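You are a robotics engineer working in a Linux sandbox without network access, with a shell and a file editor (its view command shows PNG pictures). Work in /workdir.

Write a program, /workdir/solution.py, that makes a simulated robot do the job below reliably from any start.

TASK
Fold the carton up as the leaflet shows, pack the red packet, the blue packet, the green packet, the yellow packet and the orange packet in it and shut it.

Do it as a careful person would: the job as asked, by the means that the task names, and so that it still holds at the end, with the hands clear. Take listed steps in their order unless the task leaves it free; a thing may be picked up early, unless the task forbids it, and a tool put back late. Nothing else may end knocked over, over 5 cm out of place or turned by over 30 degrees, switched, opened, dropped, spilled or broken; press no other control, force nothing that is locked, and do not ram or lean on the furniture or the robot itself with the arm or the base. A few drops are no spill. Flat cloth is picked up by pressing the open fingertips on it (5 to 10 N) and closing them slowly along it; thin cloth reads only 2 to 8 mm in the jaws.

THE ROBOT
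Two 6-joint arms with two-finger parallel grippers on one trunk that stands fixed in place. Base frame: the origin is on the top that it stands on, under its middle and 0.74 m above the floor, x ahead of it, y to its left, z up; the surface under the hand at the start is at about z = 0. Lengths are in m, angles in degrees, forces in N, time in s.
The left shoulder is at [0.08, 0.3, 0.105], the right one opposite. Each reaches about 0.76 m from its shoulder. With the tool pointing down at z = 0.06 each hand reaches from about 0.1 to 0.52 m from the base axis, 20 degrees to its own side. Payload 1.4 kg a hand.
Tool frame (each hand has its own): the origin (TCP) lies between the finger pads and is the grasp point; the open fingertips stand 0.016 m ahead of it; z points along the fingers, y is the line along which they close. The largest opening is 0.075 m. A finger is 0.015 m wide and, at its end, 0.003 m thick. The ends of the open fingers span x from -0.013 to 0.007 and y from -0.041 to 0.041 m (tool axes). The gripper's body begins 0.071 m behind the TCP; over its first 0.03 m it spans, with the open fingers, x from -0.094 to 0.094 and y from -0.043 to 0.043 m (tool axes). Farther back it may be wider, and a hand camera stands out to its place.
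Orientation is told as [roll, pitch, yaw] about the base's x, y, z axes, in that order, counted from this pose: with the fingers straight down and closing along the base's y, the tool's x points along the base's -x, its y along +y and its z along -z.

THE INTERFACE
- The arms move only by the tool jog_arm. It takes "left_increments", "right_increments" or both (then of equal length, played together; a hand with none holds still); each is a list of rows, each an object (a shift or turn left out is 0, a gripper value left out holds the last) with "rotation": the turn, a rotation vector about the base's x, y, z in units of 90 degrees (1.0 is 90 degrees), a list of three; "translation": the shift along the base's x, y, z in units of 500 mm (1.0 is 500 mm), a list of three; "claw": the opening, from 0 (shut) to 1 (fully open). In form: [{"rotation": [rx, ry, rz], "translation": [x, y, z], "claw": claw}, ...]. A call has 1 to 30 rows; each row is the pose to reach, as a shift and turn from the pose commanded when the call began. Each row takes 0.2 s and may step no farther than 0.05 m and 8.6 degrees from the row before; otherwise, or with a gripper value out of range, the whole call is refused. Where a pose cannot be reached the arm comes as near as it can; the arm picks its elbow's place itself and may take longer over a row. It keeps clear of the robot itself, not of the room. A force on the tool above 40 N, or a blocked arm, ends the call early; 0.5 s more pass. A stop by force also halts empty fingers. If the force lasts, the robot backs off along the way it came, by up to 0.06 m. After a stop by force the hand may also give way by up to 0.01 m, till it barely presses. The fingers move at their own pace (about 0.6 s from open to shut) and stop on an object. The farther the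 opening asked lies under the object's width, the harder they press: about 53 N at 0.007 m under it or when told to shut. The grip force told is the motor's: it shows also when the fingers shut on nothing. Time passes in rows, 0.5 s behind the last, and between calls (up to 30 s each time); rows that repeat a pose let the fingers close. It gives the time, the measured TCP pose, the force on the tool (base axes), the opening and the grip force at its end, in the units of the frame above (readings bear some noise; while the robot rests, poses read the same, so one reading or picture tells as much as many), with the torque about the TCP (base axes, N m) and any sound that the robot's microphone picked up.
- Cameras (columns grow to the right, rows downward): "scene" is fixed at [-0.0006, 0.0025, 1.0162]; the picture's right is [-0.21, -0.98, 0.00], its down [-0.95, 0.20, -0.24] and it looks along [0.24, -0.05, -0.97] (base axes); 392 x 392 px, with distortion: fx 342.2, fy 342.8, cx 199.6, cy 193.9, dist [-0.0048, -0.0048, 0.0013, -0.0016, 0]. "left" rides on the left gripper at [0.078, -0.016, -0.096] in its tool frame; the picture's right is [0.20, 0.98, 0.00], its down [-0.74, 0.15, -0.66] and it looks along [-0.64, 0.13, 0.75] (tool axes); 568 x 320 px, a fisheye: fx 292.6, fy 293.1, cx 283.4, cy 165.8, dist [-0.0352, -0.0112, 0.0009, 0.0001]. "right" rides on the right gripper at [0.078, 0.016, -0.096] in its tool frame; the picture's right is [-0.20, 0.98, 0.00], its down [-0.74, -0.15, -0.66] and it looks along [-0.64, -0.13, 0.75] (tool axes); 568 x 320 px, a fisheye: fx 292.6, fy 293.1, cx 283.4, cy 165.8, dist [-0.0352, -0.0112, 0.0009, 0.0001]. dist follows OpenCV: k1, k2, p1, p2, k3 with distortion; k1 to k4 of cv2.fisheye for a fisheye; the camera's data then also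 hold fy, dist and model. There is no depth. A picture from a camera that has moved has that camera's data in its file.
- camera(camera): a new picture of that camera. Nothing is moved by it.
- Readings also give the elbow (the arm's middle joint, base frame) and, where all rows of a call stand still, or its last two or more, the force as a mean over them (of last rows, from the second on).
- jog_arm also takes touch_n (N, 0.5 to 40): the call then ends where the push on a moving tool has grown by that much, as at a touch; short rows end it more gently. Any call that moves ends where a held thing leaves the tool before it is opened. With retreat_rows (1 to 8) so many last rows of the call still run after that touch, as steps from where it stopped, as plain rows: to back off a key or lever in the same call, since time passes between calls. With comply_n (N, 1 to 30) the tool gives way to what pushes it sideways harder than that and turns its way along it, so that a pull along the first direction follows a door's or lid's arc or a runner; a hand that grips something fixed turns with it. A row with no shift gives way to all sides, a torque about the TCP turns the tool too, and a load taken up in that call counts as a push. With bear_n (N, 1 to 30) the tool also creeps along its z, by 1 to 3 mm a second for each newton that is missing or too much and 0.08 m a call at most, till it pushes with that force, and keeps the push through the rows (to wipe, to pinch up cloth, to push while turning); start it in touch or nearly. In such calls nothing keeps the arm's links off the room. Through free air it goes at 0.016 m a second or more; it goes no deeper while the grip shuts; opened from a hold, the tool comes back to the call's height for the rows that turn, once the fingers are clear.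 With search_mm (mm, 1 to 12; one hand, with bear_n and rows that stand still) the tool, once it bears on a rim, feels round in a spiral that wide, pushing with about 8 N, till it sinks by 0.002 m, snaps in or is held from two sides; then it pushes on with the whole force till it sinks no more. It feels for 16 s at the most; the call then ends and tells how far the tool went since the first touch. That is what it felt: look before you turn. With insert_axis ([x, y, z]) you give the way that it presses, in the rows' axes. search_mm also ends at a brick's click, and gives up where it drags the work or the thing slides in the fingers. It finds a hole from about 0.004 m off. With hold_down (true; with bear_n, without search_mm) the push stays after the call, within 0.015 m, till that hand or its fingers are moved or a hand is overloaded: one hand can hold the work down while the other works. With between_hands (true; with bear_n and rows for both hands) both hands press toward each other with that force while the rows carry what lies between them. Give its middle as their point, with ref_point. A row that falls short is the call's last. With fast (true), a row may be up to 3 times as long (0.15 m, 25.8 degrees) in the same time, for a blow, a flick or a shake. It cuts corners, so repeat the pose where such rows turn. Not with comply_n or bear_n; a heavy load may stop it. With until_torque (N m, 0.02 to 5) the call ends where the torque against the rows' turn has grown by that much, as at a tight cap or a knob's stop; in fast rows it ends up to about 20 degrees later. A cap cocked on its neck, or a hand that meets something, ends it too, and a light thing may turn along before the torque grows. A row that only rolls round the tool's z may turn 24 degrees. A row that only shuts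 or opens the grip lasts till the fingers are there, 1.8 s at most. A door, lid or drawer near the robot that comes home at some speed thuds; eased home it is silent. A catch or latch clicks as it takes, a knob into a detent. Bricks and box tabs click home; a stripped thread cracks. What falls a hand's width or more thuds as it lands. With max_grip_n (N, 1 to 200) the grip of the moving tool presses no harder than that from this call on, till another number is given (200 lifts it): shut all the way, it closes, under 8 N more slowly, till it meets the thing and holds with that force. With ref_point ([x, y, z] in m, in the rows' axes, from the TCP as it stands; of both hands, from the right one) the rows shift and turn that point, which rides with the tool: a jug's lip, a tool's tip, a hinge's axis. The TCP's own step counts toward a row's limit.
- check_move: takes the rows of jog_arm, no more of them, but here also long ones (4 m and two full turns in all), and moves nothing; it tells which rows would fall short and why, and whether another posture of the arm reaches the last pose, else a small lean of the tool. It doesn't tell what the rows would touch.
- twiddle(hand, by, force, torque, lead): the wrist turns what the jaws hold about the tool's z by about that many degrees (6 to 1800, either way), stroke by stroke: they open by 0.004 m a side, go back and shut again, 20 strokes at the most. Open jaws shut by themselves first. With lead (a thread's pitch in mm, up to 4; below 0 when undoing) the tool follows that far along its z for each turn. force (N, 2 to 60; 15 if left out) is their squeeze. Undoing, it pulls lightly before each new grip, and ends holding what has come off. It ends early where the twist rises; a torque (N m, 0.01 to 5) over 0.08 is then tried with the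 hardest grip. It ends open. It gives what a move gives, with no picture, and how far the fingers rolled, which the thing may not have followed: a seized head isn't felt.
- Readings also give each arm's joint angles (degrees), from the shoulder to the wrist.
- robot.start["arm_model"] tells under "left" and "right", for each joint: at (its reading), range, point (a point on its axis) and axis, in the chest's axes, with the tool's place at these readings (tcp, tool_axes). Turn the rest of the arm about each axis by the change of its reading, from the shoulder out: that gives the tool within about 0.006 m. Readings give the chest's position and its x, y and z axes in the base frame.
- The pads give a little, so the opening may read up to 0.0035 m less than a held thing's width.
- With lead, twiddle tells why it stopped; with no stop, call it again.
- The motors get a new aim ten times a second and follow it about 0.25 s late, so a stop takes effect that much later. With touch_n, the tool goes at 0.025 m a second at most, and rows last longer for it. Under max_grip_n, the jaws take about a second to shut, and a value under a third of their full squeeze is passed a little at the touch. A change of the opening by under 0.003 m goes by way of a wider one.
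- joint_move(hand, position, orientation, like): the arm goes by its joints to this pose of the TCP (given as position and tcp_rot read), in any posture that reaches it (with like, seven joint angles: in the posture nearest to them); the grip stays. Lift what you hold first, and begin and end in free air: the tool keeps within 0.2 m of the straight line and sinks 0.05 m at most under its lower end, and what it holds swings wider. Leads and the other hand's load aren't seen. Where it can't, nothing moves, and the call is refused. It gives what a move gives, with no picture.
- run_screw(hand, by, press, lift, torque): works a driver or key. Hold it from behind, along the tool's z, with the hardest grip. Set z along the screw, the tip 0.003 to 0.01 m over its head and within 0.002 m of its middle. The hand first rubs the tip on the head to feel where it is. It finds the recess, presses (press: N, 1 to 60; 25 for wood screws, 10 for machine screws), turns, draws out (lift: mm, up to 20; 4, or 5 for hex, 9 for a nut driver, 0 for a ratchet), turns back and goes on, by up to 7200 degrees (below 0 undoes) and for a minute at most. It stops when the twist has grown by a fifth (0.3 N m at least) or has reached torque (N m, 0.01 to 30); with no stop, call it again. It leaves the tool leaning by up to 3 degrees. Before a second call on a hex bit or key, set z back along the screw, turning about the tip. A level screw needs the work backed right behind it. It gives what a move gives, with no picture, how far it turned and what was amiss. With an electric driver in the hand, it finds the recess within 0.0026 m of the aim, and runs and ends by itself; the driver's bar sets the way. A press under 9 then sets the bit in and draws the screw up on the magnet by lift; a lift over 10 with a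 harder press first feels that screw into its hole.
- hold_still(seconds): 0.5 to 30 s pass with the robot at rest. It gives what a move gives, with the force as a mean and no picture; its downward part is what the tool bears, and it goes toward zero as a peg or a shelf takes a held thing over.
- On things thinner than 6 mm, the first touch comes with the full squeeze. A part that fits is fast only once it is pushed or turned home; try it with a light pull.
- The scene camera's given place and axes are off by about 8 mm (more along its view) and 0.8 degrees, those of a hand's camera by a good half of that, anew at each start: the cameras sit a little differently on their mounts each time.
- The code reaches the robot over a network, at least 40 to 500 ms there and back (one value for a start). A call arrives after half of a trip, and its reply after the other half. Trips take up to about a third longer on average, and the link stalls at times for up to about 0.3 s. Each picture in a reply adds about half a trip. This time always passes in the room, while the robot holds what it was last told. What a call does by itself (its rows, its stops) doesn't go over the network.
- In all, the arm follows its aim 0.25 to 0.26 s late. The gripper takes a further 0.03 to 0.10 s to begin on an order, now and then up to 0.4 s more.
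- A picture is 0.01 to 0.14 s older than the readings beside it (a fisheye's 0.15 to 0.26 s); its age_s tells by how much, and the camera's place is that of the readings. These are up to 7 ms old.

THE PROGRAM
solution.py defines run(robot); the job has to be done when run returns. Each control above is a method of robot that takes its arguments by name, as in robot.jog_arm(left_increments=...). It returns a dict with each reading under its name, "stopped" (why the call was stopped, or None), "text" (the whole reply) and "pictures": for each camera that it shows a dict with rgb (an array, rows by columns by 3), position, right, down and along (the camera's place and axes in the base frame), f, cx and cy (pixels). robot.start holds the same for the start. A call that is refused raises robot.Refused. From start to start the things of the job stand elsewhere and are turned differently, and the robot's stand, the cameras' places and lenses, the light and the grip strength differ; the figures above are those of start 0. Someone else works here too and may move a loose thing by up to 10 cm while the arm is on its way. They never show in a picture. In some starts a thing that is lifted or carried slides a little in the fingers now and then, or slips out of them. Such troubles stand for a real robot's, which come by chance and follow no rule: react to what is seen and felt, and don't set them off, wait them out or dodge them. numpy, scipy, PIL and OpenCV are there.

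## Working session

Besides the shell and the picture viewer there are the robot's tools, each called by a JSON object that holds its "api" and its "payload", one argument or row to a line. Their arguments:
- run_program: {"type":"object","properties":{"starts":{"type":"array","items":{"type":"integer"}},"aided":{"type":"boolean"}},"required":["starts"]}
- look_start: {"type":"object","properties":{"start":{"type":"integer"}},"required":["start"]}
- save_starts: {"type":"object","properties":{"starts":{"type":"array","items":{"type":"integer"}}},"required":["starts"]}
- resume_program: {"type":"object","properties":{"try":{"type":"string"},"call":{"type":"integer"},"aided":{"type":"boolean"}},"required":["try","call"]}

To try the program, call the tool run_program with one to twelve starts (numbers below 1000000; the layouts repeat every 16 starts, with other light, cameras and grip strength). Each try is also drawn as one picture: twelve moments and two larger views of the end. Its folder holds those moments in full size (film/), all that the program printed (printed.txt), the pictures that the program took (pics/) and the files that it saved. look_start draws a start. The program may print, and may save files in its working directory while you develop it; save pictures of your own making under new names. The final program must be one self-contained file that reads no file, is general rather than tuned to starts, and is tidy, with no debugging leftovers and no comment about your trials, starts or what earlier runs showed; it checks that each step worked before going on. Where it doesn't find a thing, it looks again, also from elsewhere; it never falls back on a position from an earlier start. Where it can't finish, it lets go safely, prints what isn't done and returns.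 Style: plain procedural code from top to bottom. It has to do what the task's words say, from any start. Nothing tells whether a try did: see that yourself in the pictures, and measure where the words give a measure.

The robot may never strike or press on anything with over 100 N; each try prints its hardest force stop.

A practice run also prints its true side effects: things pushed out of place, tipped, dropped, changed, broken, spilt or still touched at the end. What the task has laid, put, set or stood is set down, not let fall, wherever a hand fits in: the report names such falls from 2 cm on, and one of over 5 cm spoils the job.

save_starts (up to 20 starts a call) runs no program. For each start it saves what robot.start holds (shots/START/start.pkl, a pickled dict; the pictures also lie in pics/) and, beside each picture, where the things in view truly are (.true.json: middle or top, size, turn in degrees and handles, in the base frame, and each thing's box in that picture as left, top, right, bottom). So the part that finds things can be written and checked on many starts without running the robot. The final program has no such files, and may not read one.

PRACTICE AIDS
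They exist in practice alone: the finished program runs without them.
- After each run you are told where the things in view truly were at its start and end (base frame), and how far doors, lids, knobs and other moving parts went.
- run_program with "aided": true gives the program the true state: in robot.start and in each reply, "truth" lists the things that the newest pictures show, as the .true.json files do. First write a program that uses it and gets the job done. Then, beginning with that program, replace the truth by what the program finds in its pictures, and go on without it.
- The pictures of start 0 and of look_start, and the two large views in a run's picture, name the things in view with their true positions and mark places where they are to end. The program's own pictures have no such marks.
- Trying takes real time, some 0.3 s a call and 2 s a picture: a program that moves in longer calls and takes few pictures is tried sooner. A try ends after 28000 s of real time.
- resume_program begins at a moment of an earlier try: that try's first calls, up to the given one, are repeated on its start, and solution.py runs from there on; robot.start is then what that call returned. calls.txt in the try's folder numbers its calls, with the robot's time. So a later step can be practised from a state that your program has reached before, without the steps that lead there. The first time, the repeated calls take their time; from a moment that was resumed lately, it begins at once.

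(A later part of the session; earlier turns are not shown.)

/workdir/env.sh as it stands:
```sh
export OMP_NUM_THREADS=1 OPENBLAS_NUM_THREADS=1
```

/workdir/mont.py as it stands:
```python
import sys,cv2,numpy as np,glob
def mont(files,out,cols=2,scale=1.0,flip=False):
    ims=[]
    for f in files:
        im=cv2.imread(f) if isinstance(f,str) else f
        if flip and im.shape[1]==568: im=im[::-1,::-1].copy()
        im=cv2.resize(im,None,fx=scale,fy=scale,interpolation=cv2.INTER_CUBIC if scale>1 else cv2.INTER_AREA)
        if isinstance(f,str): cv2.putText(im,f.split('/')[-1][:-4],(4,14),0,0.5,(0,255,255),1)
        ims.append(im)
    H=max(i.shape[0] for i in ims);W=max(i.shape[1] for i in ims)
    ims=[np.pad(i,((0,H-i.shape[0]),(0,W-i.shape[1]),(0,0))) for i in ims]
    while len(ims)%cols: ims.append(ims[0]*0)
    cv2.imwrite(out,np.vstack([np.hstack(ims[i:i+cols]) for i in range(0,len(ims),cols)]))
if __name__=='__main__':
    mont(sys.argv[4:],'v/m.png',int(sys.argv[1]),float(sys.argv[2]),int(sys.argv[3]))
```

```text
truly, parts that move: carton right lid wing turns from 90 (shut) to 0 (open) degrees: 0 at the start, 0 to 157 on the way, 92.3 at the end; carton right back ear turns from 90 (shut) to 0 (open) degrees: 0 at the start, -33.9 to 152.4 on the way, 89.6 at the end; carton lid flap turns from 90 (shut) to 0 (open) degrees: 0 at the start, -17.9 to 111 on the way, 84 at the end; carton lid turns from 90 (shut) to 0 (open) degrees: -0 at the start, -0.5 to 95.6 on the way, 95.6 at the end; carton left lid wing turns from 90 (shut) to 0 (open) degrees: 0 at the start, 0 to 158.5 on the way, 93.8 at the end; carton right side turns from 90 (shut) to 0 (open) degrees: 0 at the start, 0 to 148.2 on the way, 89.7 at the end; carton back wall turns from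 90 (shut) to 0 (open) degrees: -0 at the start, -0.8 to 90.6 on the way, 87.4 at the end; carton left side turns from 90 (shut) to 0 (open) degrees: 0 at the start, 0 to 148.4 on the way, 90.2 at the end
packing the blue packet: it is not in the fingers
The carton is folded, packed and shut.

start 2013: the program ran to its end; ended at 946 s after 365 calls; force stops 0; side effects: none; picture: runs/085_start2013/film.png
truly, at the start (base frame, m): carton middle [0.177, -0.131, 0.002], turned -98.0 degrees; red packet middle [0.413, 0.19, 0.019], turned -113.0 degrees; carton inside top [0.179, -0.131, 0.003], turned -98.0 degrees; blue packet middle [0.386, 0.267, 0.018], turned -113.0 degrees; green packet middle [0.312, 0.233, 0.019], turned -113.0 degrees; yellow packet middle [0.203, -0.433, 0.018], turned 74.0 degrees; orange packet middle [0.291, -0.418, 0.018], turned 74.0 degrees; left order board middle [0.374, 0.239, 0.005], turned 157.0 degrees; right order board middle [0.247, -0.425, 0.005], turned -16.0 degrees; carton right back ear middle [0.25, -0.26, 0.002], turned to 0.0 degrees (shut 90.0, open 0.0); carton right side middle [0.162, -0.249, 0.002], turned to 0.0 degrees (shut 90.0, open 0.0); orange t-shirt middle [0.411, 0.579, 0.035], its own corners (two of the hem, then the upper outer ends) [[0.383, 0.545, 0.006], [0.394, 0.603, 0.005], [0.379, 0.665, 0.005], [0.448, 0.531, 0.005]], the middle of its top edge [0.427, 0.635, 0.026], 20% lying open; blue washing tub middle [0.4, 0.58, 0.035], turned -90.0 degrees; carton right lid wing middle [0.338, -0.261, 0.002], turned to 0.0 degrees (shut 90.0, open 0.0); carton right front ear middle [0.071, -0.237, 0.002], turned to -0.0 degrees (shut 90.0, open 0.0); carton left back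 ear middle [0.281, -0.024, 0.002], turned to 0.0 degrees (shut 90.0, open 0.0)
truly, at the end (base frame, m): left order board middle [0.374, 0.239, 0.005], turned 157.0 degrees; right order board middle [0.247, -0.425, 0.005], turned -16.0 degrees; carton wall top middle [0.262, 0.084, 0.047], turned to 81.1 degrees (shut 90.0, open 0.0); carton front wall middle [0.261, 0.088, 0.024], turned to 89.4 degrees (shut 90.0, open 0.0); carton inner wall middle [0.262, 0.081, 0.025], turned to 97.9 degrees (shut 90.0, open 0.0); carton back wall middle [0.278, -0.046, 0.024], turned to 87.4 degrees (shut 90.0, open 0.0); carton lid middle [0.27, 0.014, 0.043], turned to 95.6 degrees (shut 90.0, open 0.0); carton left side middle [0.365, 0.034, 0.024], turned to 90.8 degrees (shut 90.0, open 0.0); carton right side middle [0.174, 0.009, 0.024], turned to 89.7 degrees (shut 90.0, open 0.0); carton right lid wing middle [0.18, 0.005, 0.026], turned to 92.2 degrees (shut 90.0, open 0.0); orange t-shirt middle [0.411, 0.579, 0.035], its own corners (two of the hem, then the upper outer ends) [[0.383, 0.545, 0.006], [0.394, 0.603, 0.005], [0.379, 0.665, 0.005], [0.448, 0.531, 0.005]], the middle of its top edge [0.427, 0.635, 0.026], 20% lying open; blue washing tub middle [0.4, 0.58, 0.035], turned -90.0 degrees; dish cloth middle [0.116, 0.594, 0.0], its own corners [[-0.011, 0.724, 0.001], [-0.016, 0.475, 0.001], [0.237, 0.468, 0.001], [0.241, 0.717, 0.001]], 100% lying open
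truly, parts that move: carton right back ear turns from 90 (shut) to 0 (open) degrees: 0 at the start, -27.9 to 151 on the way, 89.6 at the end; carton right side turns from 90 (shut) to 0 (open) degrees: 0 at the start, 0 to 146.6 on the way, 89.7 at the end; carton right lid wing turns from 90 (shut) to 0 (open) degrees: 0 at the start, 0 to 156.7 on the way, 92.2 at the end; carton right front ear turns from 90 (shut) to 0 (open) degrees: -0 at the start, -27.9 to 151.9 on the way, 89.6 at the end; carton left back ear turns from 90 (shut) to 0 (open) degrees: 0 at the start, -28.4 to 153.5 on the way, 89.5 at the end; carton left side turns from 90 (shut) to 0 (open) degrees: 0 at the start, 0 to 146.9 on the way, 90.8 at the end; carton left front ear turns from 90 (shut) to 0 (open) degrees: -0 at the start, -28.5 to 151.9 on the way, 89.6 at the end; carton back wall turns from 90 (shut) to 0 (open) degrees: -0 at the start, -0.9 to 90.6 on the way, 87.4 at the end
raising the left side wall: the finger slid off the edge
The carton is folded, packed and shut.

start 2017: the program ran to its end; ended at 857 s after 347 calls; force stops 0; side effects: none; picture: runs/085_start2017/film.png
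truly, at the start (base frame, m): carton middle [0.185, -0.067, 0.002], turned -95.0 degrees; red packet middle [0.277, 0.331, 0.019], turned 22.0 degrees; carton inside top [0.187, -0.067, 0.003], turned -95.0 degrees; blue packet middle [0.242, 0.258, 0.018], turned 22.0 degrees; green packet middle [0.318, 0.229, 0.019], turned 22.0 degrees; yellow packet middle [0.325, -0.398, 0.018], turned 168.0 degrees; orange packet middle [0.302, -0.312, 0.018], turned 168.0 degrees; right order board middle [0.314, -0.355, 0.005], turned 78.0 degrees; carton right lid wing middle [0.351, -0.19, 0.002], turned to 0.0 degrees (shut 90.0, open 0.0); left order board middle [0.27, 0.269, 0.005], turned -68.0 degrees; carton right back ear middle [0.263, -0.193, 0.002], turned to 0.0 degrees (shut 90.0, open 0.0); carton lid flap middle [0.437, -0.089, 0.002], turned to 0.0 degrees (shut 90.0, open 0.0); carton lid middle [0.358, -0.082, 0.002], turned to -0.0 degrees (shut 90.0, open 0.0); carton right side middle [0.175, -0.185, 0.002], turned to 0.0 degrees (shut 90.0, open 0.0); carton leaflet middle [0.573, 0.071, 0.133], turned -97.0 degrees; carton back wall middle [0.274, -0.074, 0.002], turned to -0.0 degrees (shut 90.0, open 0.0)
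truly, at the end (base frame, m): carton inside top [0.272, 0.022, 0.003], turned -173.0 degrees; left order board middle [0.27, 0.269, 0.005], turned -68.0 degrees; right order board middle [0.314, -0.355, 0.005], turned 78.0 degrees; carton wall top middle [0.264, 0.087, 0.047], turned to 81.3 degrees (shut 90.0, open 0.0); carton front wall middle [0.264, 0.09, 0.024], turned to 89.4 degrees (shut 90.0, open 0.0); carton inner wall middle [0.265, 0.083, 0.025], turned to 97.7 degrees (shut 90.0, open 0.0); carton lid flap middle [0.265, 0.078, 0.022], turned to 84.0 degrees (shut 90.0, open 0.0); carton back wall middle [0.28, -0.044, 0.024], turned to 87.4 degrees (shut 90.0, open 0.0); carton lid middle [0.273, 0.017, 0.043], turned to 95.6 degrees (shut 90.0, open 0.0); carton left side middle [0.368, 0.035, 0.024], turned to 90.3 degrees (shut 90.0, open 0.0); carton right side middle [0.176, 0.012, 0.024], turned to 89.7 degrees (shut 90.0, open 0.0); carton right lid wing middle [0.182, 0.008, 0.026], turned to 93.2 degrees (shut 90.0, open 0.0); orange t-shirt middle [0.411, 0.579, 0.035], its own corners (two of the hem, then the upper outer ends) [[0.383, 0.545, 0.006], [0.394, 0.603, 0.005], [0.379, 0.665, 0.005], [0.448, 0.531, 0.005]], the middle of its top edge [0.427, 0.635, 0.026], 20% lying open; blue washing tub middle [0.4, 0.58, 0.035], turned -90.0 degrees; carton leaflet middle [0.573, 0.071, 0.133], turned -97.0 degrees
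truly, parts that move: carton right lid wing turns from 90 (shut) to 0 (open) degrees: 0 at the start, 0 to 157.7 on the way, 93.2 at the end; carton right back ear turns from 90 (shut) to 0 (open) degrees: 0 at the start, -27.9 to 151.7 on the way, 89.6 at the end; carton lid flap turns from 90 (shut) to 0 (open) degrees: 0 at the start, -18.5 to 113.3 on the way, 84 at the end; carton lid turns from 90 (shut) to 0 (open) degrees: -0 at the start, -1 to 95.6 on the way, 95.6 at the end; carton right side turns from 90 (shut) to 0 (open) degrees: 0 at the start, 0 to 146.6 on the way, 89.7 at the end; carton back wall turns from 90 (shut) to 0 (open) degrees: -0 at the start, -0.9 to 90.6 on the way, 87.4 at the end; carton left side turns from 90 (shut) to 0 (open) degrees: 0 at the start, 0 to 148.9 on the way, 90.3 at the end; carton left back ear turns from 90 (shut) to 0 (open) degrees: 0 at the start, -37.1 to 152.8 on the way, 89.4 at the end
The carton is folded, packed and shut.

start 2019: the program ran to its end; ended at 883 s after 366 calls; force stops 0; side effects: none; picture: runs/085_start2019/film.png
truly, at the start (base frame, m): carton middle [0.185, 0.024, 0.002], turned -78.0 degrees; red packet middle [0.404, 0.298, 0.019], turned -106.0 degrees; blue packet middle [0.368, 0.371, 0.018], turned -106.0 degrees; green packet middle [0.298, 0.329, 0.019], turned -106.0 degrees; yellow packet middle [0.288, -0.279, 0.018], turned -33.0 degrees; orange packet middle [0.277, -0.368, 0.018], turned -33.0 degrees; left order board middle [0.36, 0.342, 0.005], turned 164.0 degrees; right order board middle [0.282, -0.324, 0.005], turned -123.0 degrees; carton left lid wing middle [0.334, 0.167, 0.002], turned to 0.0 degrees (shut 90.0, open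 0.0); carton left back ear middle [0.247, 0.159, 0.002], turned to 0.0 degrees (shut 90.0, open 0.0); carton lid flap middle [0.432, 0.076, 0.002], turned to 0.0 degrees (shut 90.0, open 0.0); carton lid middle [0.354, 0.06, 0.002], turned to -0.0 degrees (shut 90.0, open 0.0); carton right back ear middle [0.296, -0.074, 0.002], turned to 0.0 degrees (shut 90.0, open 0.0); carton right lid wing middle [0.379, -0.046, 0.002], turned to 0.0 degrees (shut 90.0, open 0.0); carton right side middle [0.209, -0.093, 0.002], turned to 0.0 degrees (shut 90.0, open 0.0); carton back wall middle [0.272, 0.042, 0.002], turned to -0.0 degrees (shut 90.0, open 0.0)
truly, at the end (base frame, m): right order board middle [0.282, -0.324, 0.005], turned -123.0 degrees; left order board middle [0.36, 0.342, 0.005], turned 164.0 degrees; carton wall top middle [0.269, 0.078, 0.047], turned to 77.3 degrees (shut 90.0, open 0.0); carton front wall middle [0.269, 0.081, 0.024], turned to 89.5 degrees (shut 90.0, open 0.0); carton inner wall middle [0.27, 0.074, 0.026], turned to 101.6 degrees (shut 90.0, open 0.0); carton back wall middle [0.282, -0.053, 0.024], turned to 87.4 degrees (shut 90.0, open 0.0); carton lid middle [0.276, 0.007, 0.043], turned to 95.6 degrees (shut 90.0, open 0.0); carton left side middle [0.371, 0.024, 0.024], turned to 90.3 degrees (shut 90.0, open 0.0); carton right side middle [0.179, 0.005, 0.024], turned to 89.8 degrees (shut 90.0, open 0.0); carton right lid wing middle [0.185, 0.001, 0.026], turned to 92.6 degrees (shut 90.0, open 0.0); orange t-shirt middle [0.411, 0.679, 0.035], its own corners (two of the hem, then the upper outer ends) [[0.383, 0.645, 0.006], [0.394, 0.703, 0.005], [0.379, 0.765, 0.005], [0.448, 0.631, 0.005]], the middle of its top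 edge [0.427, 0.735, 0.026], 20% lying open; carton leaflet middle [0.635, -0.063, 0.133], turned -95.0 degrees; blue washing tub middle [0.4, 0.68, 0.035], turned -90.0 degrees
truly, parts that move: carton left lid wing turns from 90 (shut) to 0 (open) degrees: 0 at the start, 0 to 158.6 on the way, 93.9 at the end; carton left back ear turns from 90 (shut) to 0 (open) degrees: 0 at the start, -27.9 to 152.2 on the way, 89.4 at the end; carton lid flap turns from 90 (shut) to 0 (open) degrees: 0 at the start, -17.3 to 111.7 on the way, 84 at the end; carton lid turns from 90 (shut) to 0 (open) degrees: -0 at the start, -0.3 to 95.6 on the way, 95.6 at the end; carton right back ear turns from 90 (shut) to 0 (open) degrees: 0 at the start, -28.8 to 153.2 on the way, 89.7 at the end; carton right lid wing turns from 90 (shut) to 0 (open) degrees: 0 at the start, 0 to 157.3 on the way, 92.6 at the end; carton right side turns from 90 (shut) to 0 (open) degrees: 0 at the start, 0 to 147 on the way, 89.8 at the end; carton back wall turns from 90 (shut) to 0 (open) degrees: -0 at the start, -1 to 90.6 on the way, 87.4 at the end
The carton is folded, packed and shut.

start 2022: the program ran to its end; ended at 886 s after 367 calls; force stops 0; side effects: none; picture: runs/085_start2022/film.png
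truly, at the start (base frame, m): carton middle [0.171, -0.059, 0.002], turned -94.0 degrees; red packet middle [0.337, 0.302, 0.019], turned -28.0 degrees; carton inside top [0.173, -0.06, 0.003], turned -94.0 degrees; blue packet middle [0.259, 0.282, 0.018], turned -28.0 degrees; green packet middle [0.285, 0.205, 0.019], turned -28.0 degrees; yellow packet middle [0.287, -0.288, 0.018], turned 12.0 degrees; orange packet middle [0.343, -0.358, 0.018], turned 12.0 degrees; right order board middle [0.315, -0.323, 0.005], turned -78.0 degrees; left order board middle [0.285, 0.268, 0.005], turned -118.0 degrees; carton right lid wing middle [0.338, -0.181, 0.002], turned to 0.0 degrees (shut 90.0, open 0.0); carton right back ear middle [0.25, -0.185, 0.002], turned to 0.0 degrees (shut 90.0, open 0.0); carton lid flap middle [0.423, -0.079, 0.002], turned to 0.0 degrees (shut 90.0, open 0.0); carton lid middle [0.344, -0.073, 0.002], turned to -0.0 degrees (shut 90.0, open 0.0); carton left lid wing middle [0.355, 0.036, 0.002], turned to 0.0 degrees (shut 90.0, open 0.0); carton right side middle [0.162, -0.178, 0.002], turned to 0.0 degrees (shut 90.0, open 0.0); carton back wall middle [0.26, -0.066, 0.002], turned to -0.0 degrees (shut 90.0, open 0.0)
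truly, at the end (base frame, m): left order board middle [0.285, 0.268, 0.005], turned -118.0 degrees; right order board middle [0.315, -0.326, 0.005], turned -78.0 degrees; carton wall top middle [0.262, 0.085, 0.047], turned to 81.6 degrees (shut 90.0, open 0.0); carton front wall middle [0.262, 0.088, 0.024], turned to 89.4 degrees (shut 90.0, open 0.0); carton inner wall middle [0.263, 0.081, 0.025], turned to 97.4 degrees (shut 90.0, open 0.0); carton back wall middle [0.279, -0.046, 0.024], turned to 87.4 degrees (shut 90.0, open 0.0); carton lid middle [0.271, 0.015, 0.043], turned to 95.6 degrees (shut 90.0, open 0.0); carton left side middle [0.366, 0.034, 0.024], turned to 90.3 degrees (shut 90.0, open 0.0); carton right side middle [0.174, 0.009, 0.024], turned to 89.7 degrees (shut 90.0, open 0.0); carton right lid wing middle [0.18, 0.005, 0.026], turned to 92.9 degrees (shut 90.0, open 0.0); orange t-shirt middle [0.411, 0.579, 0.035], its own corners (two of the hem, then the upper outer ends) [[0.383, 0.545, 0.006], [0.394, 0.603, 0.005], [0.379, 0.665, 0.005], [0.448, 0.531, 0.005]], the middle of its top edge [0.427, 0.635, 0.026], 20% lying open; blue washing tub middle [0.4, 0.58, 0.035], turned -90.0 degrees; dish cloth middle [0.116, 0.594, 0.0], its own corners [[-0.011, 0.724, 0.001], [-0.016, 0.475, 0.001], [0.237, 0.468, 0.001], [0.241, 0.717, 0.001]], 100% lying open; carton leaflet middle [0.596, 0.057, 0.133], turned -104.0 degrees
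truly, parts that move: carton right lid wing turns from 90 (shut) to 0 (open) degrees: 0 at the start, 0 to 157.6 on the way, 92.9 at the end; carton right back ear turns from 90 (shut) to 0 (open) degrees: 0 at the start, -27.9 to 153.5 on the way, 89.6 at the end; carton lid flap turns from 90 (shut) to 0 (open) degrees: 0 at the start, -18.4 to 112.2 on the way, 83.9 at the end; carton lid turns from 90 (shut) to 0 (open) degrees: -0 at the start, -0.8 to 95.6 on the way, 95.6 at the end; carton left lid wing turns from 90 (shut) to 0 (open) degrees: 0 at the start, 0 to 157.9 on the way, 93.4 at the end; carton right side turns from 90 (shut) to 0 (open) degrees: 0 at the start, 0 to 146.7 on the way, 89.7 at the end; carton back wall turns from 90 (shut) to 0 (open) degrees: -0 at the start, -1 to 90.6 on the way, 87.4 at the end; carton left side turns from 90 (shut) to 0 (open) degrees: 0 at the start, 0 to 147 on the way, 90.3 at the end
raising the left side wall: the finger slid off the edge
The carton is folded, packed and shut.

start 2029: the program ran to its end; ended at 855 s after 348 calls; force stops 0; side effects: none; picture: runs/085_start2029/film.png
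truly, at the start (base frame, m): carton middle [0.177, -0.131, 0.002], turned -98.0 degrees; red packet middle [0.413, 0.19, 0.019], turned -113.0 degrees; blue packet middle [0.386, 0.267, 0.018], turned -113.0 degrees; green packet middle [0.312, 0.233, 0.019], turned -113.0 degrees; yellow packet middle [0.203, -0.433, 0.018], turned 74.0 degrees; orange packet middle [0.291, -0.418, 0.018], turned 74.0 degrees; left order board middle [0.374, 0.239, 0.005], turned 157.0 degrees; right order board middle [0.247, -0.425, 0.005], turned -16.0 degrees; carton right back ear middle [0.25, -0.26, 0.002], turned to 0.0 degrees (shut 90.0, open 0.0); carton right side middle [0.162, -0.249, 0.002], turned to 0.0 degrees (shut 90.0, open 0.0); orange t-shirt middle [0.411, 0.579, 0.035], its own corners (two of the hem, then the upper outer ends) [[0.383, 0.545, 0.006], [0.394, 0.603, 0.005], [0.379, 0.665, 0.005], [0.448, 0.531, 0.005]], the middle of its top edge [0.427, 0.635, 0.026], 20% lying open; blue washing tub middle [0.4, 0.58, 0.035], turned -90.0 degrees; carton right lid wing middle [0.338, -0.261, 0.002], turned to 0.0 degrees (shut 90.0, open 0.0); carton right front ear middle [0.071, -0.237, 0.002], turned to -0.0 degrees (shut 90.0, open 0.0); carton left back ear middle [0.281, -0.024, 0.002], turned to 0.0 degrees (shut 90.0, open 0.0); carton left lid wing middle [0.366, -0.046, 0.002], turned to 0.0 degrees (shut 90.0, open 0.0)
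truly, at the end (base frame, m): left order board middle [0.374, 0.24, 0.005], turned 157.0 degrees; right order board middle [0.247, -0.425, 0.005], turned -16.0 degrees; carton wall top middle [0.26, 0.087, 0.047], turned to 83.2 degrees (shut 90.0, open 0.0); carton front wall middle [0.259, 0.09, 0.024], turned to 89.4 degrees (shut 90.0, open 0.0); carton inner wall middle [0.26, 0.083, 0.025], turned to 95.8 degrees (shut 90.0, open 0.0); carton back wall middle [0.278, -0.043, 0.024], turned to 87.4 degrees (shut 90.0, open 0.0); carton lid middle [0.27, 0.017, 0.043], turned to 95.6 degrees (shut 90.0, open 0.0); carton left side middle [0.364, 0.037, 0.024], turned to 90.5 degrees (shut 90.0, open 0.0); carton right side middle [0.173, 0.01, 0.024], turned to 89.7 degrees (shut 90.0, open 0.0); carton right lid wing middle [0.179, 0.005, 0.026], turned to 92.6 degrees (shut 90.0, open 0.0); orange t-shirt middle [0.411, 0.579, 0.035], its own corners (two of the hem, then the upper outer ends) [[0.383, 0.545, 0.006], [0.394, 0.603, 0.005], [0.379, 0.665, 0.005], [0.448, 0.531, 0.005]], the middle of its top edge [0.427, 0.635, 0.026], 20% lying open; blue washing tub middle [0.4, 0.58, 0.035], turned -90.0 degrees; dish cloth middle [0.116, 0.594, 0.0], its own corners [[-0.011, 0.724, 0.001], [-0.016, 0.475, 0.001], [0.237, 0.468, 0.001], [0.241, 0.717, 0.001]], 100% lying open
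truly, parts that move: carton right back ear turns from 90 (shut) to 0 (open) degrees: 0 at the start, -28.1 to 152.8 on the way, 89.6 at the end; carton right side turns from 90 (shut) to 0 (open) degrees: 0 at the start, 0 to 146.8 on the way, 89.7 at the end; carton right lid wing turns from 90 (shut) to 0 (open) degrees: 0 at the start, 0 to 156.8 on the way, 92.6 at the end; carton right front ear turns from 90 (shut) to 0 (open) degrees: -0 at the start, -28.1 to 153.6 on the way, 89.6 at the end; carton left back ear turns from 90 (shut) to 0 (open) degrees: 0 at the start, -37.3 to 153 on the way, 89.5 at the end; carton left lid wing turns from 90 (shut) to 0 (open) degrees: 0 at the start, -0.2 to 159.3 on the way, 94.3 at the end; carton left side turns from 90 (shut) to 0 (open) degrees: 0 at the start, 0 to 149 on the way, 90.5 at the end; carton left front ear turns from 90 (shut) to 0 (open) degrees: -0 at the start, -37.4 to 153.2 on the way, 89.6 at the end
The carton is folded, packed and shut.

start 2012: the program ran to its end; ended at 805 s after 339 calls; force stops 0; side effects: none; picture: runs/085_start2012/film.png
truly, at the start (base frame, m): carton middle [0.163, 0.011, 0.002], turned -101.0 degrees; red packet middle [0.307, 0.41, 0.019], turned -23.0 degrees; carton inside top [0.165, 0.01, 0.003], turned -101.0 degrees; blue packet middle [0.231, 0.383, 0.018], turned -23.0 degrees; green packet middle [0.264, 0.309, 0.019], turned -23.0 degrees; yellow packet middle [0.248, -0.343, 0.018], turned 118.0 degrees; orange packet middle [0.299, -0.27, 0.018], turned 118.0 degrees; right order board middle [0.273, -0.306, 0.005], turned 28.0 degrees; left order board middle [0.258, 0.371, 0.005], turned -113.0 degrees; carton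 right lid wing middle [0.317, -0.128, 0.002], turned to 0.0 degrees (shut 90.0, open 0.0); carton left lid wing middle [0.356, 0.085, 0.002], turned to 0.0 degrees (shut 90.0, open 0.0); carton left back ear middle [0.272, 0.111, 0.002], turned to 0.0 degrees (shut 90.0, open 0.0); carton right back ear middle [0.229, -0.122, 0.002], turned to 0.0 degrees (shut 90.0, open 0.0); carton lid flap middle [0.412, -0.035, 0.002], turned to 0.0 degrees (shut 90.0, open 0.0); carton left side middle [0.185, 0.128, 0.002], turned to 0.0 degrees (shut 90.0, open 0.0); carton leaflet middle [0.562, -0.045, 0.133], turned -100.0 degrees
truly, at the end (base frame, m): right order board middle [0.273, -0.306, 0.005], turned 28.0 degrees; left order board middle [0.258, 0.372, 0.005], turned -113.0 degrees; carton wall top middle [0.268, 0.084, 0.047], turned to 81.9 degrees (shut 90.0, open 0.0); carton front wall middle [0.268, 0.087, 0.024], turned to 89.4 degrees (shut 90.0, open 0.0); carton inner wall middle [0.268, 0.08, 0.025], turned to 97.1 degrees (shut 90.0, open 0.0); carton back wall middle [0.281, -0.047, 0.024], turned to 87.4 degrees (shut 90.0, open 0.0); carton lid middle [0.275, 0.014, 0.044], turned to 95.3 degrees (shut 90.0, open 0.0); carton left side middle [0.37, 0.03, 0.024], turned to 90.2 degrees (shut 90.0, open 0.0); carton right side middle [0.178, 0.011, 0.024], turned to 89.7 degrees (shut 90.0, open 0.0); carton right lid wing middle [0.184, 0.007, 0.027], turned to 93.1 degrees (shut 90.0, open 0.0); carton leaflet middle [0.562, -0.045, 0.133], turned -100.0 degrees; orange t-shirt middle [0.411, 0.679, 0.035], its own corners (two of the hem, then the upper outer ends) [[0.383, 0.645, 0.006], [0.394, 0.703, 0.005], [0.379, 0.765, 0.005], [0.448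, 0.631, 0.005]], the middle of its top edge [0.427, 0.735, 0.026], 20% lying open; blue washing tub middle [0.4, 0.68, 0.035], turned -90.0 degrees
truly, parts that move: carton right lid wing turns from 90 (shut) to 0 (open) degrees: 0 at the start, 0 to 157.5 on the way, 93.1 at the end; carton left lid wing turns from 90 (shut) to 0 (open) degrees: 0 at the start, 0 to 157.6 on the way, 93.2 at the end; carton left back ear turns from 90 (shut) to 0 (open) degrees: 0 at the start, -30 to 152.2 on the way, 89.5 at the end; carton right back ear turns from 90 (shut) to 0 (open) degrees: 0 at the start, -27.9 to 154.2 on the way, 89.6 at the end; carton lid flap turns from 90 (shut) to 0 (open) degrees: 0 at the start, -17.3 to 114.7 on the way, 84.3 at the end; carton left side turns from 90 (shut) to 0 (open) degrees: 0 at the start, 0 to 147.2 on the way, 90.2 at the end; carton left front ear turns from 90 (shut) to 0 (open) degrees: -0 at the start, -30 to 152.1 on the way, 89.6 at the end; carton back wall turns from 90 (shut) to 0 (open) degrees: -0 at the start, -1 to 90.6 on the way, 87.4 at the end
The carton is folded, packed and shut.

start 2007: the program ran to its end; ended at 139 s after 46 calls; force stops 0; side effects: none; picture: runs/085_start2007/film.png
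truly, at the start (base frame, m): carton middle [0.213, -0.088, 0.002], turned -56.0 degrees; red packet middle [0.311, 0.195, 0.019], turned -168.0 degrees; carton inside top [0.214, -0.087, 0.003], turned -56.0 degrees; blue packet middle [0.358, 0.261, 0.018], turned -168.0 degrees; green packet middle [0.288, 0.303, 0.019], turned -168.0 degrees; yellow packet middle [0.37, -0.449, 0.018], turned -115.0 degrees; orange packet middle [0.281, -0.452, 0.018], turned -115.0 degrees; left order board middle [0.329, 0.255, 0.005], turned 102.0 degrees; right order board middle [0.326, -0.451, 0.005], turned 155.0 degrees; carton left lid wing middle [0.299, 0.1, 0.002], turned to 0.0 degrees (shut 90.0, open 0.0); carton lid flap middle [0.423, 0.053, 0.002], turned to 0.0 degrees (shut 90.0, open 0.0); carton right front ear middle [0.203, -0.238, 0.002], turned to -0.0 degrees (shut 90.0, open 0.0); orange t-shirt middle [0.411, 0.579, 0.035], its own corners (two of the hem, then the upper outer ends) [[0.383, 0.545, 0.006], [0.394, 0.603, 0.005], [0.379, 0.665, 0.005], [0.448, 0.531, 0.005]], the middle of its top edge [0.427, 0.635, 0.026], 20% lying open; blue washing tub middle [0.4, 0.58, 0.035], turned -90.0 degrees; carton lid middle [0.357, 0.008, 0.002], turned to -0.0 degrees (shut 90.0, open 0.0); carton left back ear middle [0.22, 0.06, 0.002], turned to 0.0 degrees (shut 90.0, open 0.0)
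truly, at the end (base frame, m): carton middle [0.182, -0.037, 0.002], turned -85.0 degrees; red packet middle [0.311, 0.195, 0.019], turned -168.0 degrees; carton inside top [0.184, -0.037, 0.003], turned -85.0 degrees; blue packet middle [0.358, 0.261, 0.018], turned -168.0 degrees; green packet middle [0.288, 0.303, 0.019], turned -168.0 degrees; yellow packet middle [0.37, -0.449, 0.018], turned -115.0 degrees; orange packet middle [0.281, -0.452, 0.018], turned -115.0 degrees; left order board middle [0.329, 0.255, 0.005], turned 102.0 degrees; carton right back ear middle [0.281, -0.147, 0.002], turned to 0.1 degrees (shut 90.0, open 0.0); carton right side middle [0.193, -0.156, 0.002], turned to 0.1 degrees (shut 90.0, open 0.0); right order board middle [0.326, -0.451, 0.005], turned 155.0 degrees; carton right lid wing middle [0.368, -0.129, 0.002], turned to 0.4 degrees (shut 90.0, open 0.0); carton right front ear middle [0.102, -0.164, 0.002], turned to 0.1 degrees (shut 90.0, open 0.0); carton left back ear middle [0.26, 0.09, 0.002], turned to 0.1 degrees (shut 90.0, open 0.0); carton left lid wing middle [0.348, 0.087, 0.002], turned to 0.5 degrees (shut 90.0, open 0.0); carton left side middle [0.172, 0.082, 0.002], turned to 0.1 degrees (shut 90.0, open 0.0)
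truly, parts that move: carton left lid wing turns from 90 (shut) to 0 (open) degrees: 0 at the start, 0 to 0.5 on the way, 0.5 at the end; carton lid flap turns from 90 (shut) to 0 (open) degrees: 0 at the start, 0 to 0.6 on the way, 0.6 at the end; carton right front ear turns from 90 (shut) to 0 (open) degrees: -0 at the start, -0 to 0.1 on the way, 0.1 at the end; carton lid turns from 90 (shut) to 0 (open) degrees: -0 at the start, -0 to 0.1 on the way, 0 at the end; carton left back ear turns from 90 (shut) to 0 (open) degrees: 0 at the start, 0 to 0.1 on the way, 0.1 at the end; carton left side turns from 90 (shut) to 0 (open) degrees: 0 at the start, 0 to 0.1 on the way, 0.1 at the end; carton right side turns from 90 (shut) to 0 (open) degrees: 0 at the start, 0 to 0.1 on the way, 0.1 at the end; carton back wall turns from 90 (shut) to 0 (open) degrees: -0 at the start, -0.1 to -0 on the way, -0.1 at the end
Stopped: placing the blank did not work. Not done: finding the blank, raising the left side wall, raising the right side wall, folding the ears, locking the front wall, folding the back wall, the wings and the flap, packing the red packet, packing the blue packet, packing the green packet, packing the yellow packet, packing the orange packet, shutting the lid

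start 2000: the program ran to its end; ended at 874 s after 344 calls; force stops 0; side effects: none; picture: runs/085_start2000/film.png
truly, at the start (base frame, m): carton middle [0.17, -0.045, 0.002], turned -119.0 degrees; red packet middle [0.272, 0.208, 0.019], turned 167.0 degrees; carton inside top [0.172, -0.046, 0.003], turned -119.0 degrees; blue packet middle [0.343, 0.248, 0.018], turned 167.0 degrees; green packet middle [0.297, 0.315, 0.019], turned 167.0 degrees; yellow packet middle [0.265, -0.42, 0.018], turned 93.0 degrees; orange packet middle [0.343, -0.375, 0.018], turned 93.0 degrees; left order board middle [0.314, 0.255, 0.005], turned 77.0 degrees; carton lid flap middle [0.391, -0.169, 0.002], turned to 0.0 degrees (shut 90.0, open 0.0); right order board middle [0.304, -0.398, 0.005], turned 3.0 degrees; carton right lid wing middle [0.271, -0.226, 0.002], turned to 0.0 degrees (shut 90.0, open 0.0); carton lid middle [0.322, -0.13, 0.002], turned to -0.0 degrees (shut 90.0, open 0.0); carton right back ear middle [0.19, -0.192, 0.002], turned to 0.0 degrees (shut 90.0, open 0.0); carton back wall middle [0.248, -0.089, 0.002], turned to -0.0 degrees (shut 90.0, open 0.0); carton left lid wing middle [0.377, -0.036, 0.002], turned to 0.0 degrees (shut 90.0, open 0.0); orange t-shirt middle [0.411, 0.579, 0.035], its own corners (two of the hem, then the upper outer ends) [[0.383, 0.545, 0.006], [0.394, 0.603, 0.005], [0.379, 0.665, 0.005], [0.448, 0.531, 0.005]], the middle of its top edge [0.427, 0.635, 0.026], 20% lying open
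truly, at the end (base frame, m): left order board middle [0.314, 0.255, 0.005], turned 77.0 degrees; right order board middle [0.304, -0.398, 0.005], turned 3.0 degrees; carton wall top middle [0.266, 0.088, 0.047], turned to 83.0 degrees (shut 90.0, open 0.0); carton front wall middle [0.266, 0.091, 0.024], turned to 89.4 degrees (shut 90.0, open 0.0); carton inner wall middle [0.267, 0.084, 0.025], turned to 96.0 degrees (shut 90.0, open 0.0); carton back wall middle [0.282, -0.042, 0.024], turned to 87.4 degrees (shut 90.0, open 0.0); carton lid middle [0.275, 0.018, 0.044], turned to 95.0 degrees (shut 90.0, open 0.0); carton left side middle [0.37, 0.037, 0.024], turned to 90.4 degrees (shut 90.0, open 0.0); carton right side middle [0.178, 0.013, 0.024], turned to 89.7 degrees (shut 90.0, open 0.0); carton right lid wing middle [0.184, 0.009, 0.027], turned to 92.8 degrees (shut 90.0, open 0.0); orange t-shirt middle [0.411, 0.579, 0.035], its own corners (two of the hem, then the upper outer ends) [[0.383, 0.545, 0.006], [0.394, 0.603, 0.005], [0.379, 0.665, 0.005], [0.448, 0.531, 0.005]], the middle of its top edge [0.427, 0.635, 0.026], 20% lying open; blue washing tub middle [0.4, 0.58, 0.035], turned -90.0 degrees; dish cloth middle [0.116, 0.594, 0.0], its own corners [[-0.011, 0.724, 0.001], [-0.016, 0.475, 0.001], [0.237, 0.468, 0.001], [0.241, 0.717, 0.001]], 100% lying open; carton leaflet middle [0.607, 0.024, 0.133], turned -92.0 degrees
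truly, parts that move: carton lid flap turns from 90 (shut) to 0 (open) degrees: 0 at the start, -19.2 to 117.1 on the way, 84.7 at the end; carton right lid wing turns from 90 (shut) to 0 (open) degrees: 0 at the start, 0 to 156.7 on the way, 92.8 at the end; carton lid turns from 90 (shut) to 0 (open) degrees: -0 at the start, -1.1 to 95 on the way, 95 at the end; carton right back ear turns from 90 (shut) to 0 (open) degrees: 0 at the start, -33.2 to 153.9 on the way, 89.4 at the end; carton back wall turns from 90 (shut) to 0 (open) degrees: -0 at the start, -1 to 90.6 on the way, 87.4 at the end; carton left lid wing turns from 90 (shut) to 0 (open) degrees: 0 at the start, 0 to 159 on the way, 94.2 at the end; carton left side turns from 90 (shut) to 0 (open) degrees: 0 at the start, 0 to 148 on the way, 90.4 at the end; carton left front ear turns from 90 (shut) to 0 (open) degrees: -0 at the start, -33.4 to 152.1 on the way, 89.6 at the end
The carton is folded, packed and shut.

start 2009: the program ran to its end; ended at 463 s after 185 calls; force stops 1, the hardest at 40 N; side effects: none; picture: runs/085_start2009/film.png
truly, at the start (base frame, m): carton middle [0.186, 0.096, 0.002], turned -120.0 degrees; red packet middle [0.124, 0.522, 0.019], turned 98.0 degrees; blue packet middle [0.187, 0.471, 0.018], turned 98.0 degrees; green packet middle [0.232, 0.538, 0.019], turned 98.0 degrees; yellow packet middle [0.326, -0.287, 0.018], turned 130.0 degrees; orange packet middle [0.361, -0.204, 0.018], turned 130.0 degrees; right order board middle [0.344, -0.246, 0.005], turned 40.0 degrees; carton left back ear middle [0.322, 0.156, 0.002], turned to 0.0 degrees (shut 90.0, open 0.0); carton leaflet middle [0.616, 0.262, 0.133], turned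 -82.0 degrees; carton left side middle [0.245, 0.2, 0.002], turned to 0.0 degrees (shut 90.0, open 0.0); carton left lid wing middle [0.393, 0.104, 0.002], turned to 0.0 degrees (shut 90.0, open 0.0); carton left front ear middle [0.165, 0.245, 0.002], turned to -0.0 degrees (shut 90.0, open 0.0); carton right lid wing middle [0.286, -0.085, 0.002], turned to 0.0 degrees (shut 90.0, open 0.0); carton lid flap middle [0.406, -0.028, 0.002], turned to 0.0 degrees (shut 90.0, open 0.0); carton back wall middle [0.264, 0.052, 0.002], turned to -0.0 degrees (shut 90.0, open 0.0); carton lid middle [0.337, 0.011, 0.002], turned to -0.0 degrees (shut 90.0, open 0.0)
truly, at the end (base frame, m): carton middle [0.176, 0.038, 0.002], turned -95.0 degrees; red packet middle [0.124, 0.522, 0.019], turned 98.0 degrees; carton inside top [0.178, 0.038, 0.003], turned -95.0 degrees; blue packet middle [0.187, 0.471, 0.018], turned 98.0 degrees; green packet middle [0.232, 0.538, 0.019], turned 98.0 degrees; yellow packet middle [0.329, -0.289, 0.018], turned 128.0 degrees; orange packet middle [0.366, -0.208, 0.018], turned 128.0 degrees; right order board middle [0.348, -0.249, 0.005], turned 38.0 degrees; carton left side middle [0.185, 0.139, 0.024], turned to 77.5 degrees (shut 90.0, open 0.0); carton left back ear middle [0.247, 0.109, 0.029], turned to 87.9 degrees (shut 90.0, open 0.0); carton left lid wing middle [0.361, 0.131, 0.002], turned to 0.6 degrees (shut 90.0, open 0.0); carton right back ear middle [0.254, -0.075, 0.023], turned to -16.5 degrees (shut 90.0, open 0.0); carton left front ear middle [0.104, 0.124, 0.029], turned to 54.6 degrees (shut 90.0, open 0.0); carton right lid wing middle [0.342, -0.086, 0.002], turned to 0.3 degrees (shut 90.0, open 0.0);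 left order board middle [0.182, 0.501, 0.005], turned 8.0 degrees; carton right side middle [0.167, -0.06, 0.024], turned to 85.4 degrees (shut 90.0, open 0.0)
truly, parts that move: carton left back ear turns from 90 (shut) to 0 (open) degrees: 0 at the start, -29.6 to 151.1 on the way, 87.9 at the end; carton left side turns from 90 (shut) to 0 (open) degrees: 0 at the start, 0 to 147.1 on the way, 77.5 at the end; carton left lid wing turns from 90 (shut) to 0 (open) degrees: 0 at the start, 0 to 0.7 on the way, 0.6 at the end; carton left front ear turns from 90 (shut) to 0 (open) degrees: -0 at the start, -29.6 to 95.4 on the way, 54.6 at the end; carton right lid wing turns from 90 (shut) to 0 (open) degrees: 0 at the start, 0 to 0.5 on the way, 0.3 at the end; carton lid flap turns from 90 (shut) to 0 (open) degrees: 0 at the start, 0 to 0.5 on the way, 0.5 at the end; carton back wall turns from 90 (shut) to 0 (open) degrees: -0 at the start, -0.2 to 0.1 on the way, -0 at the end; carton lid turns from 90 (shut) to 0 (open) degrees: -0 at the start, -0.1 to -0 on the way, -0 at the end
folding the left back ear: stopped in row 9 (right hand): the force on the tool passed its limit at 40 N (the readings are from after the stop); the commanded pose is now the measured one
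folding the left front ear: a pose was out of reach
folding the left front ear: a pose was out of reach
folding the left front ear: a pose was out of reach
folding the left front ear: a pose was out of reach
Stopped: folding the left front ear did not work. Not done: folding the ears, locking the front wall, folding the back wall, the wings and the flap, packing the red packet, packing the blue packet, packing the green packet, packing the yellow packet, packing the orange packet, shutting the lid
```

```bash
cd /workdir && . ./env.sh && python3 - <<'E'
from mont import mont
r='runs/084_start%s/pics/%s.png'
mont([r%(601,n) for n in ['336_left','338_left','340_left','342_left','344_right','346_right','355_right','357_right','359_right']],'v/m1.png',3,0.6,1)
E
```

```text
(no output)
```

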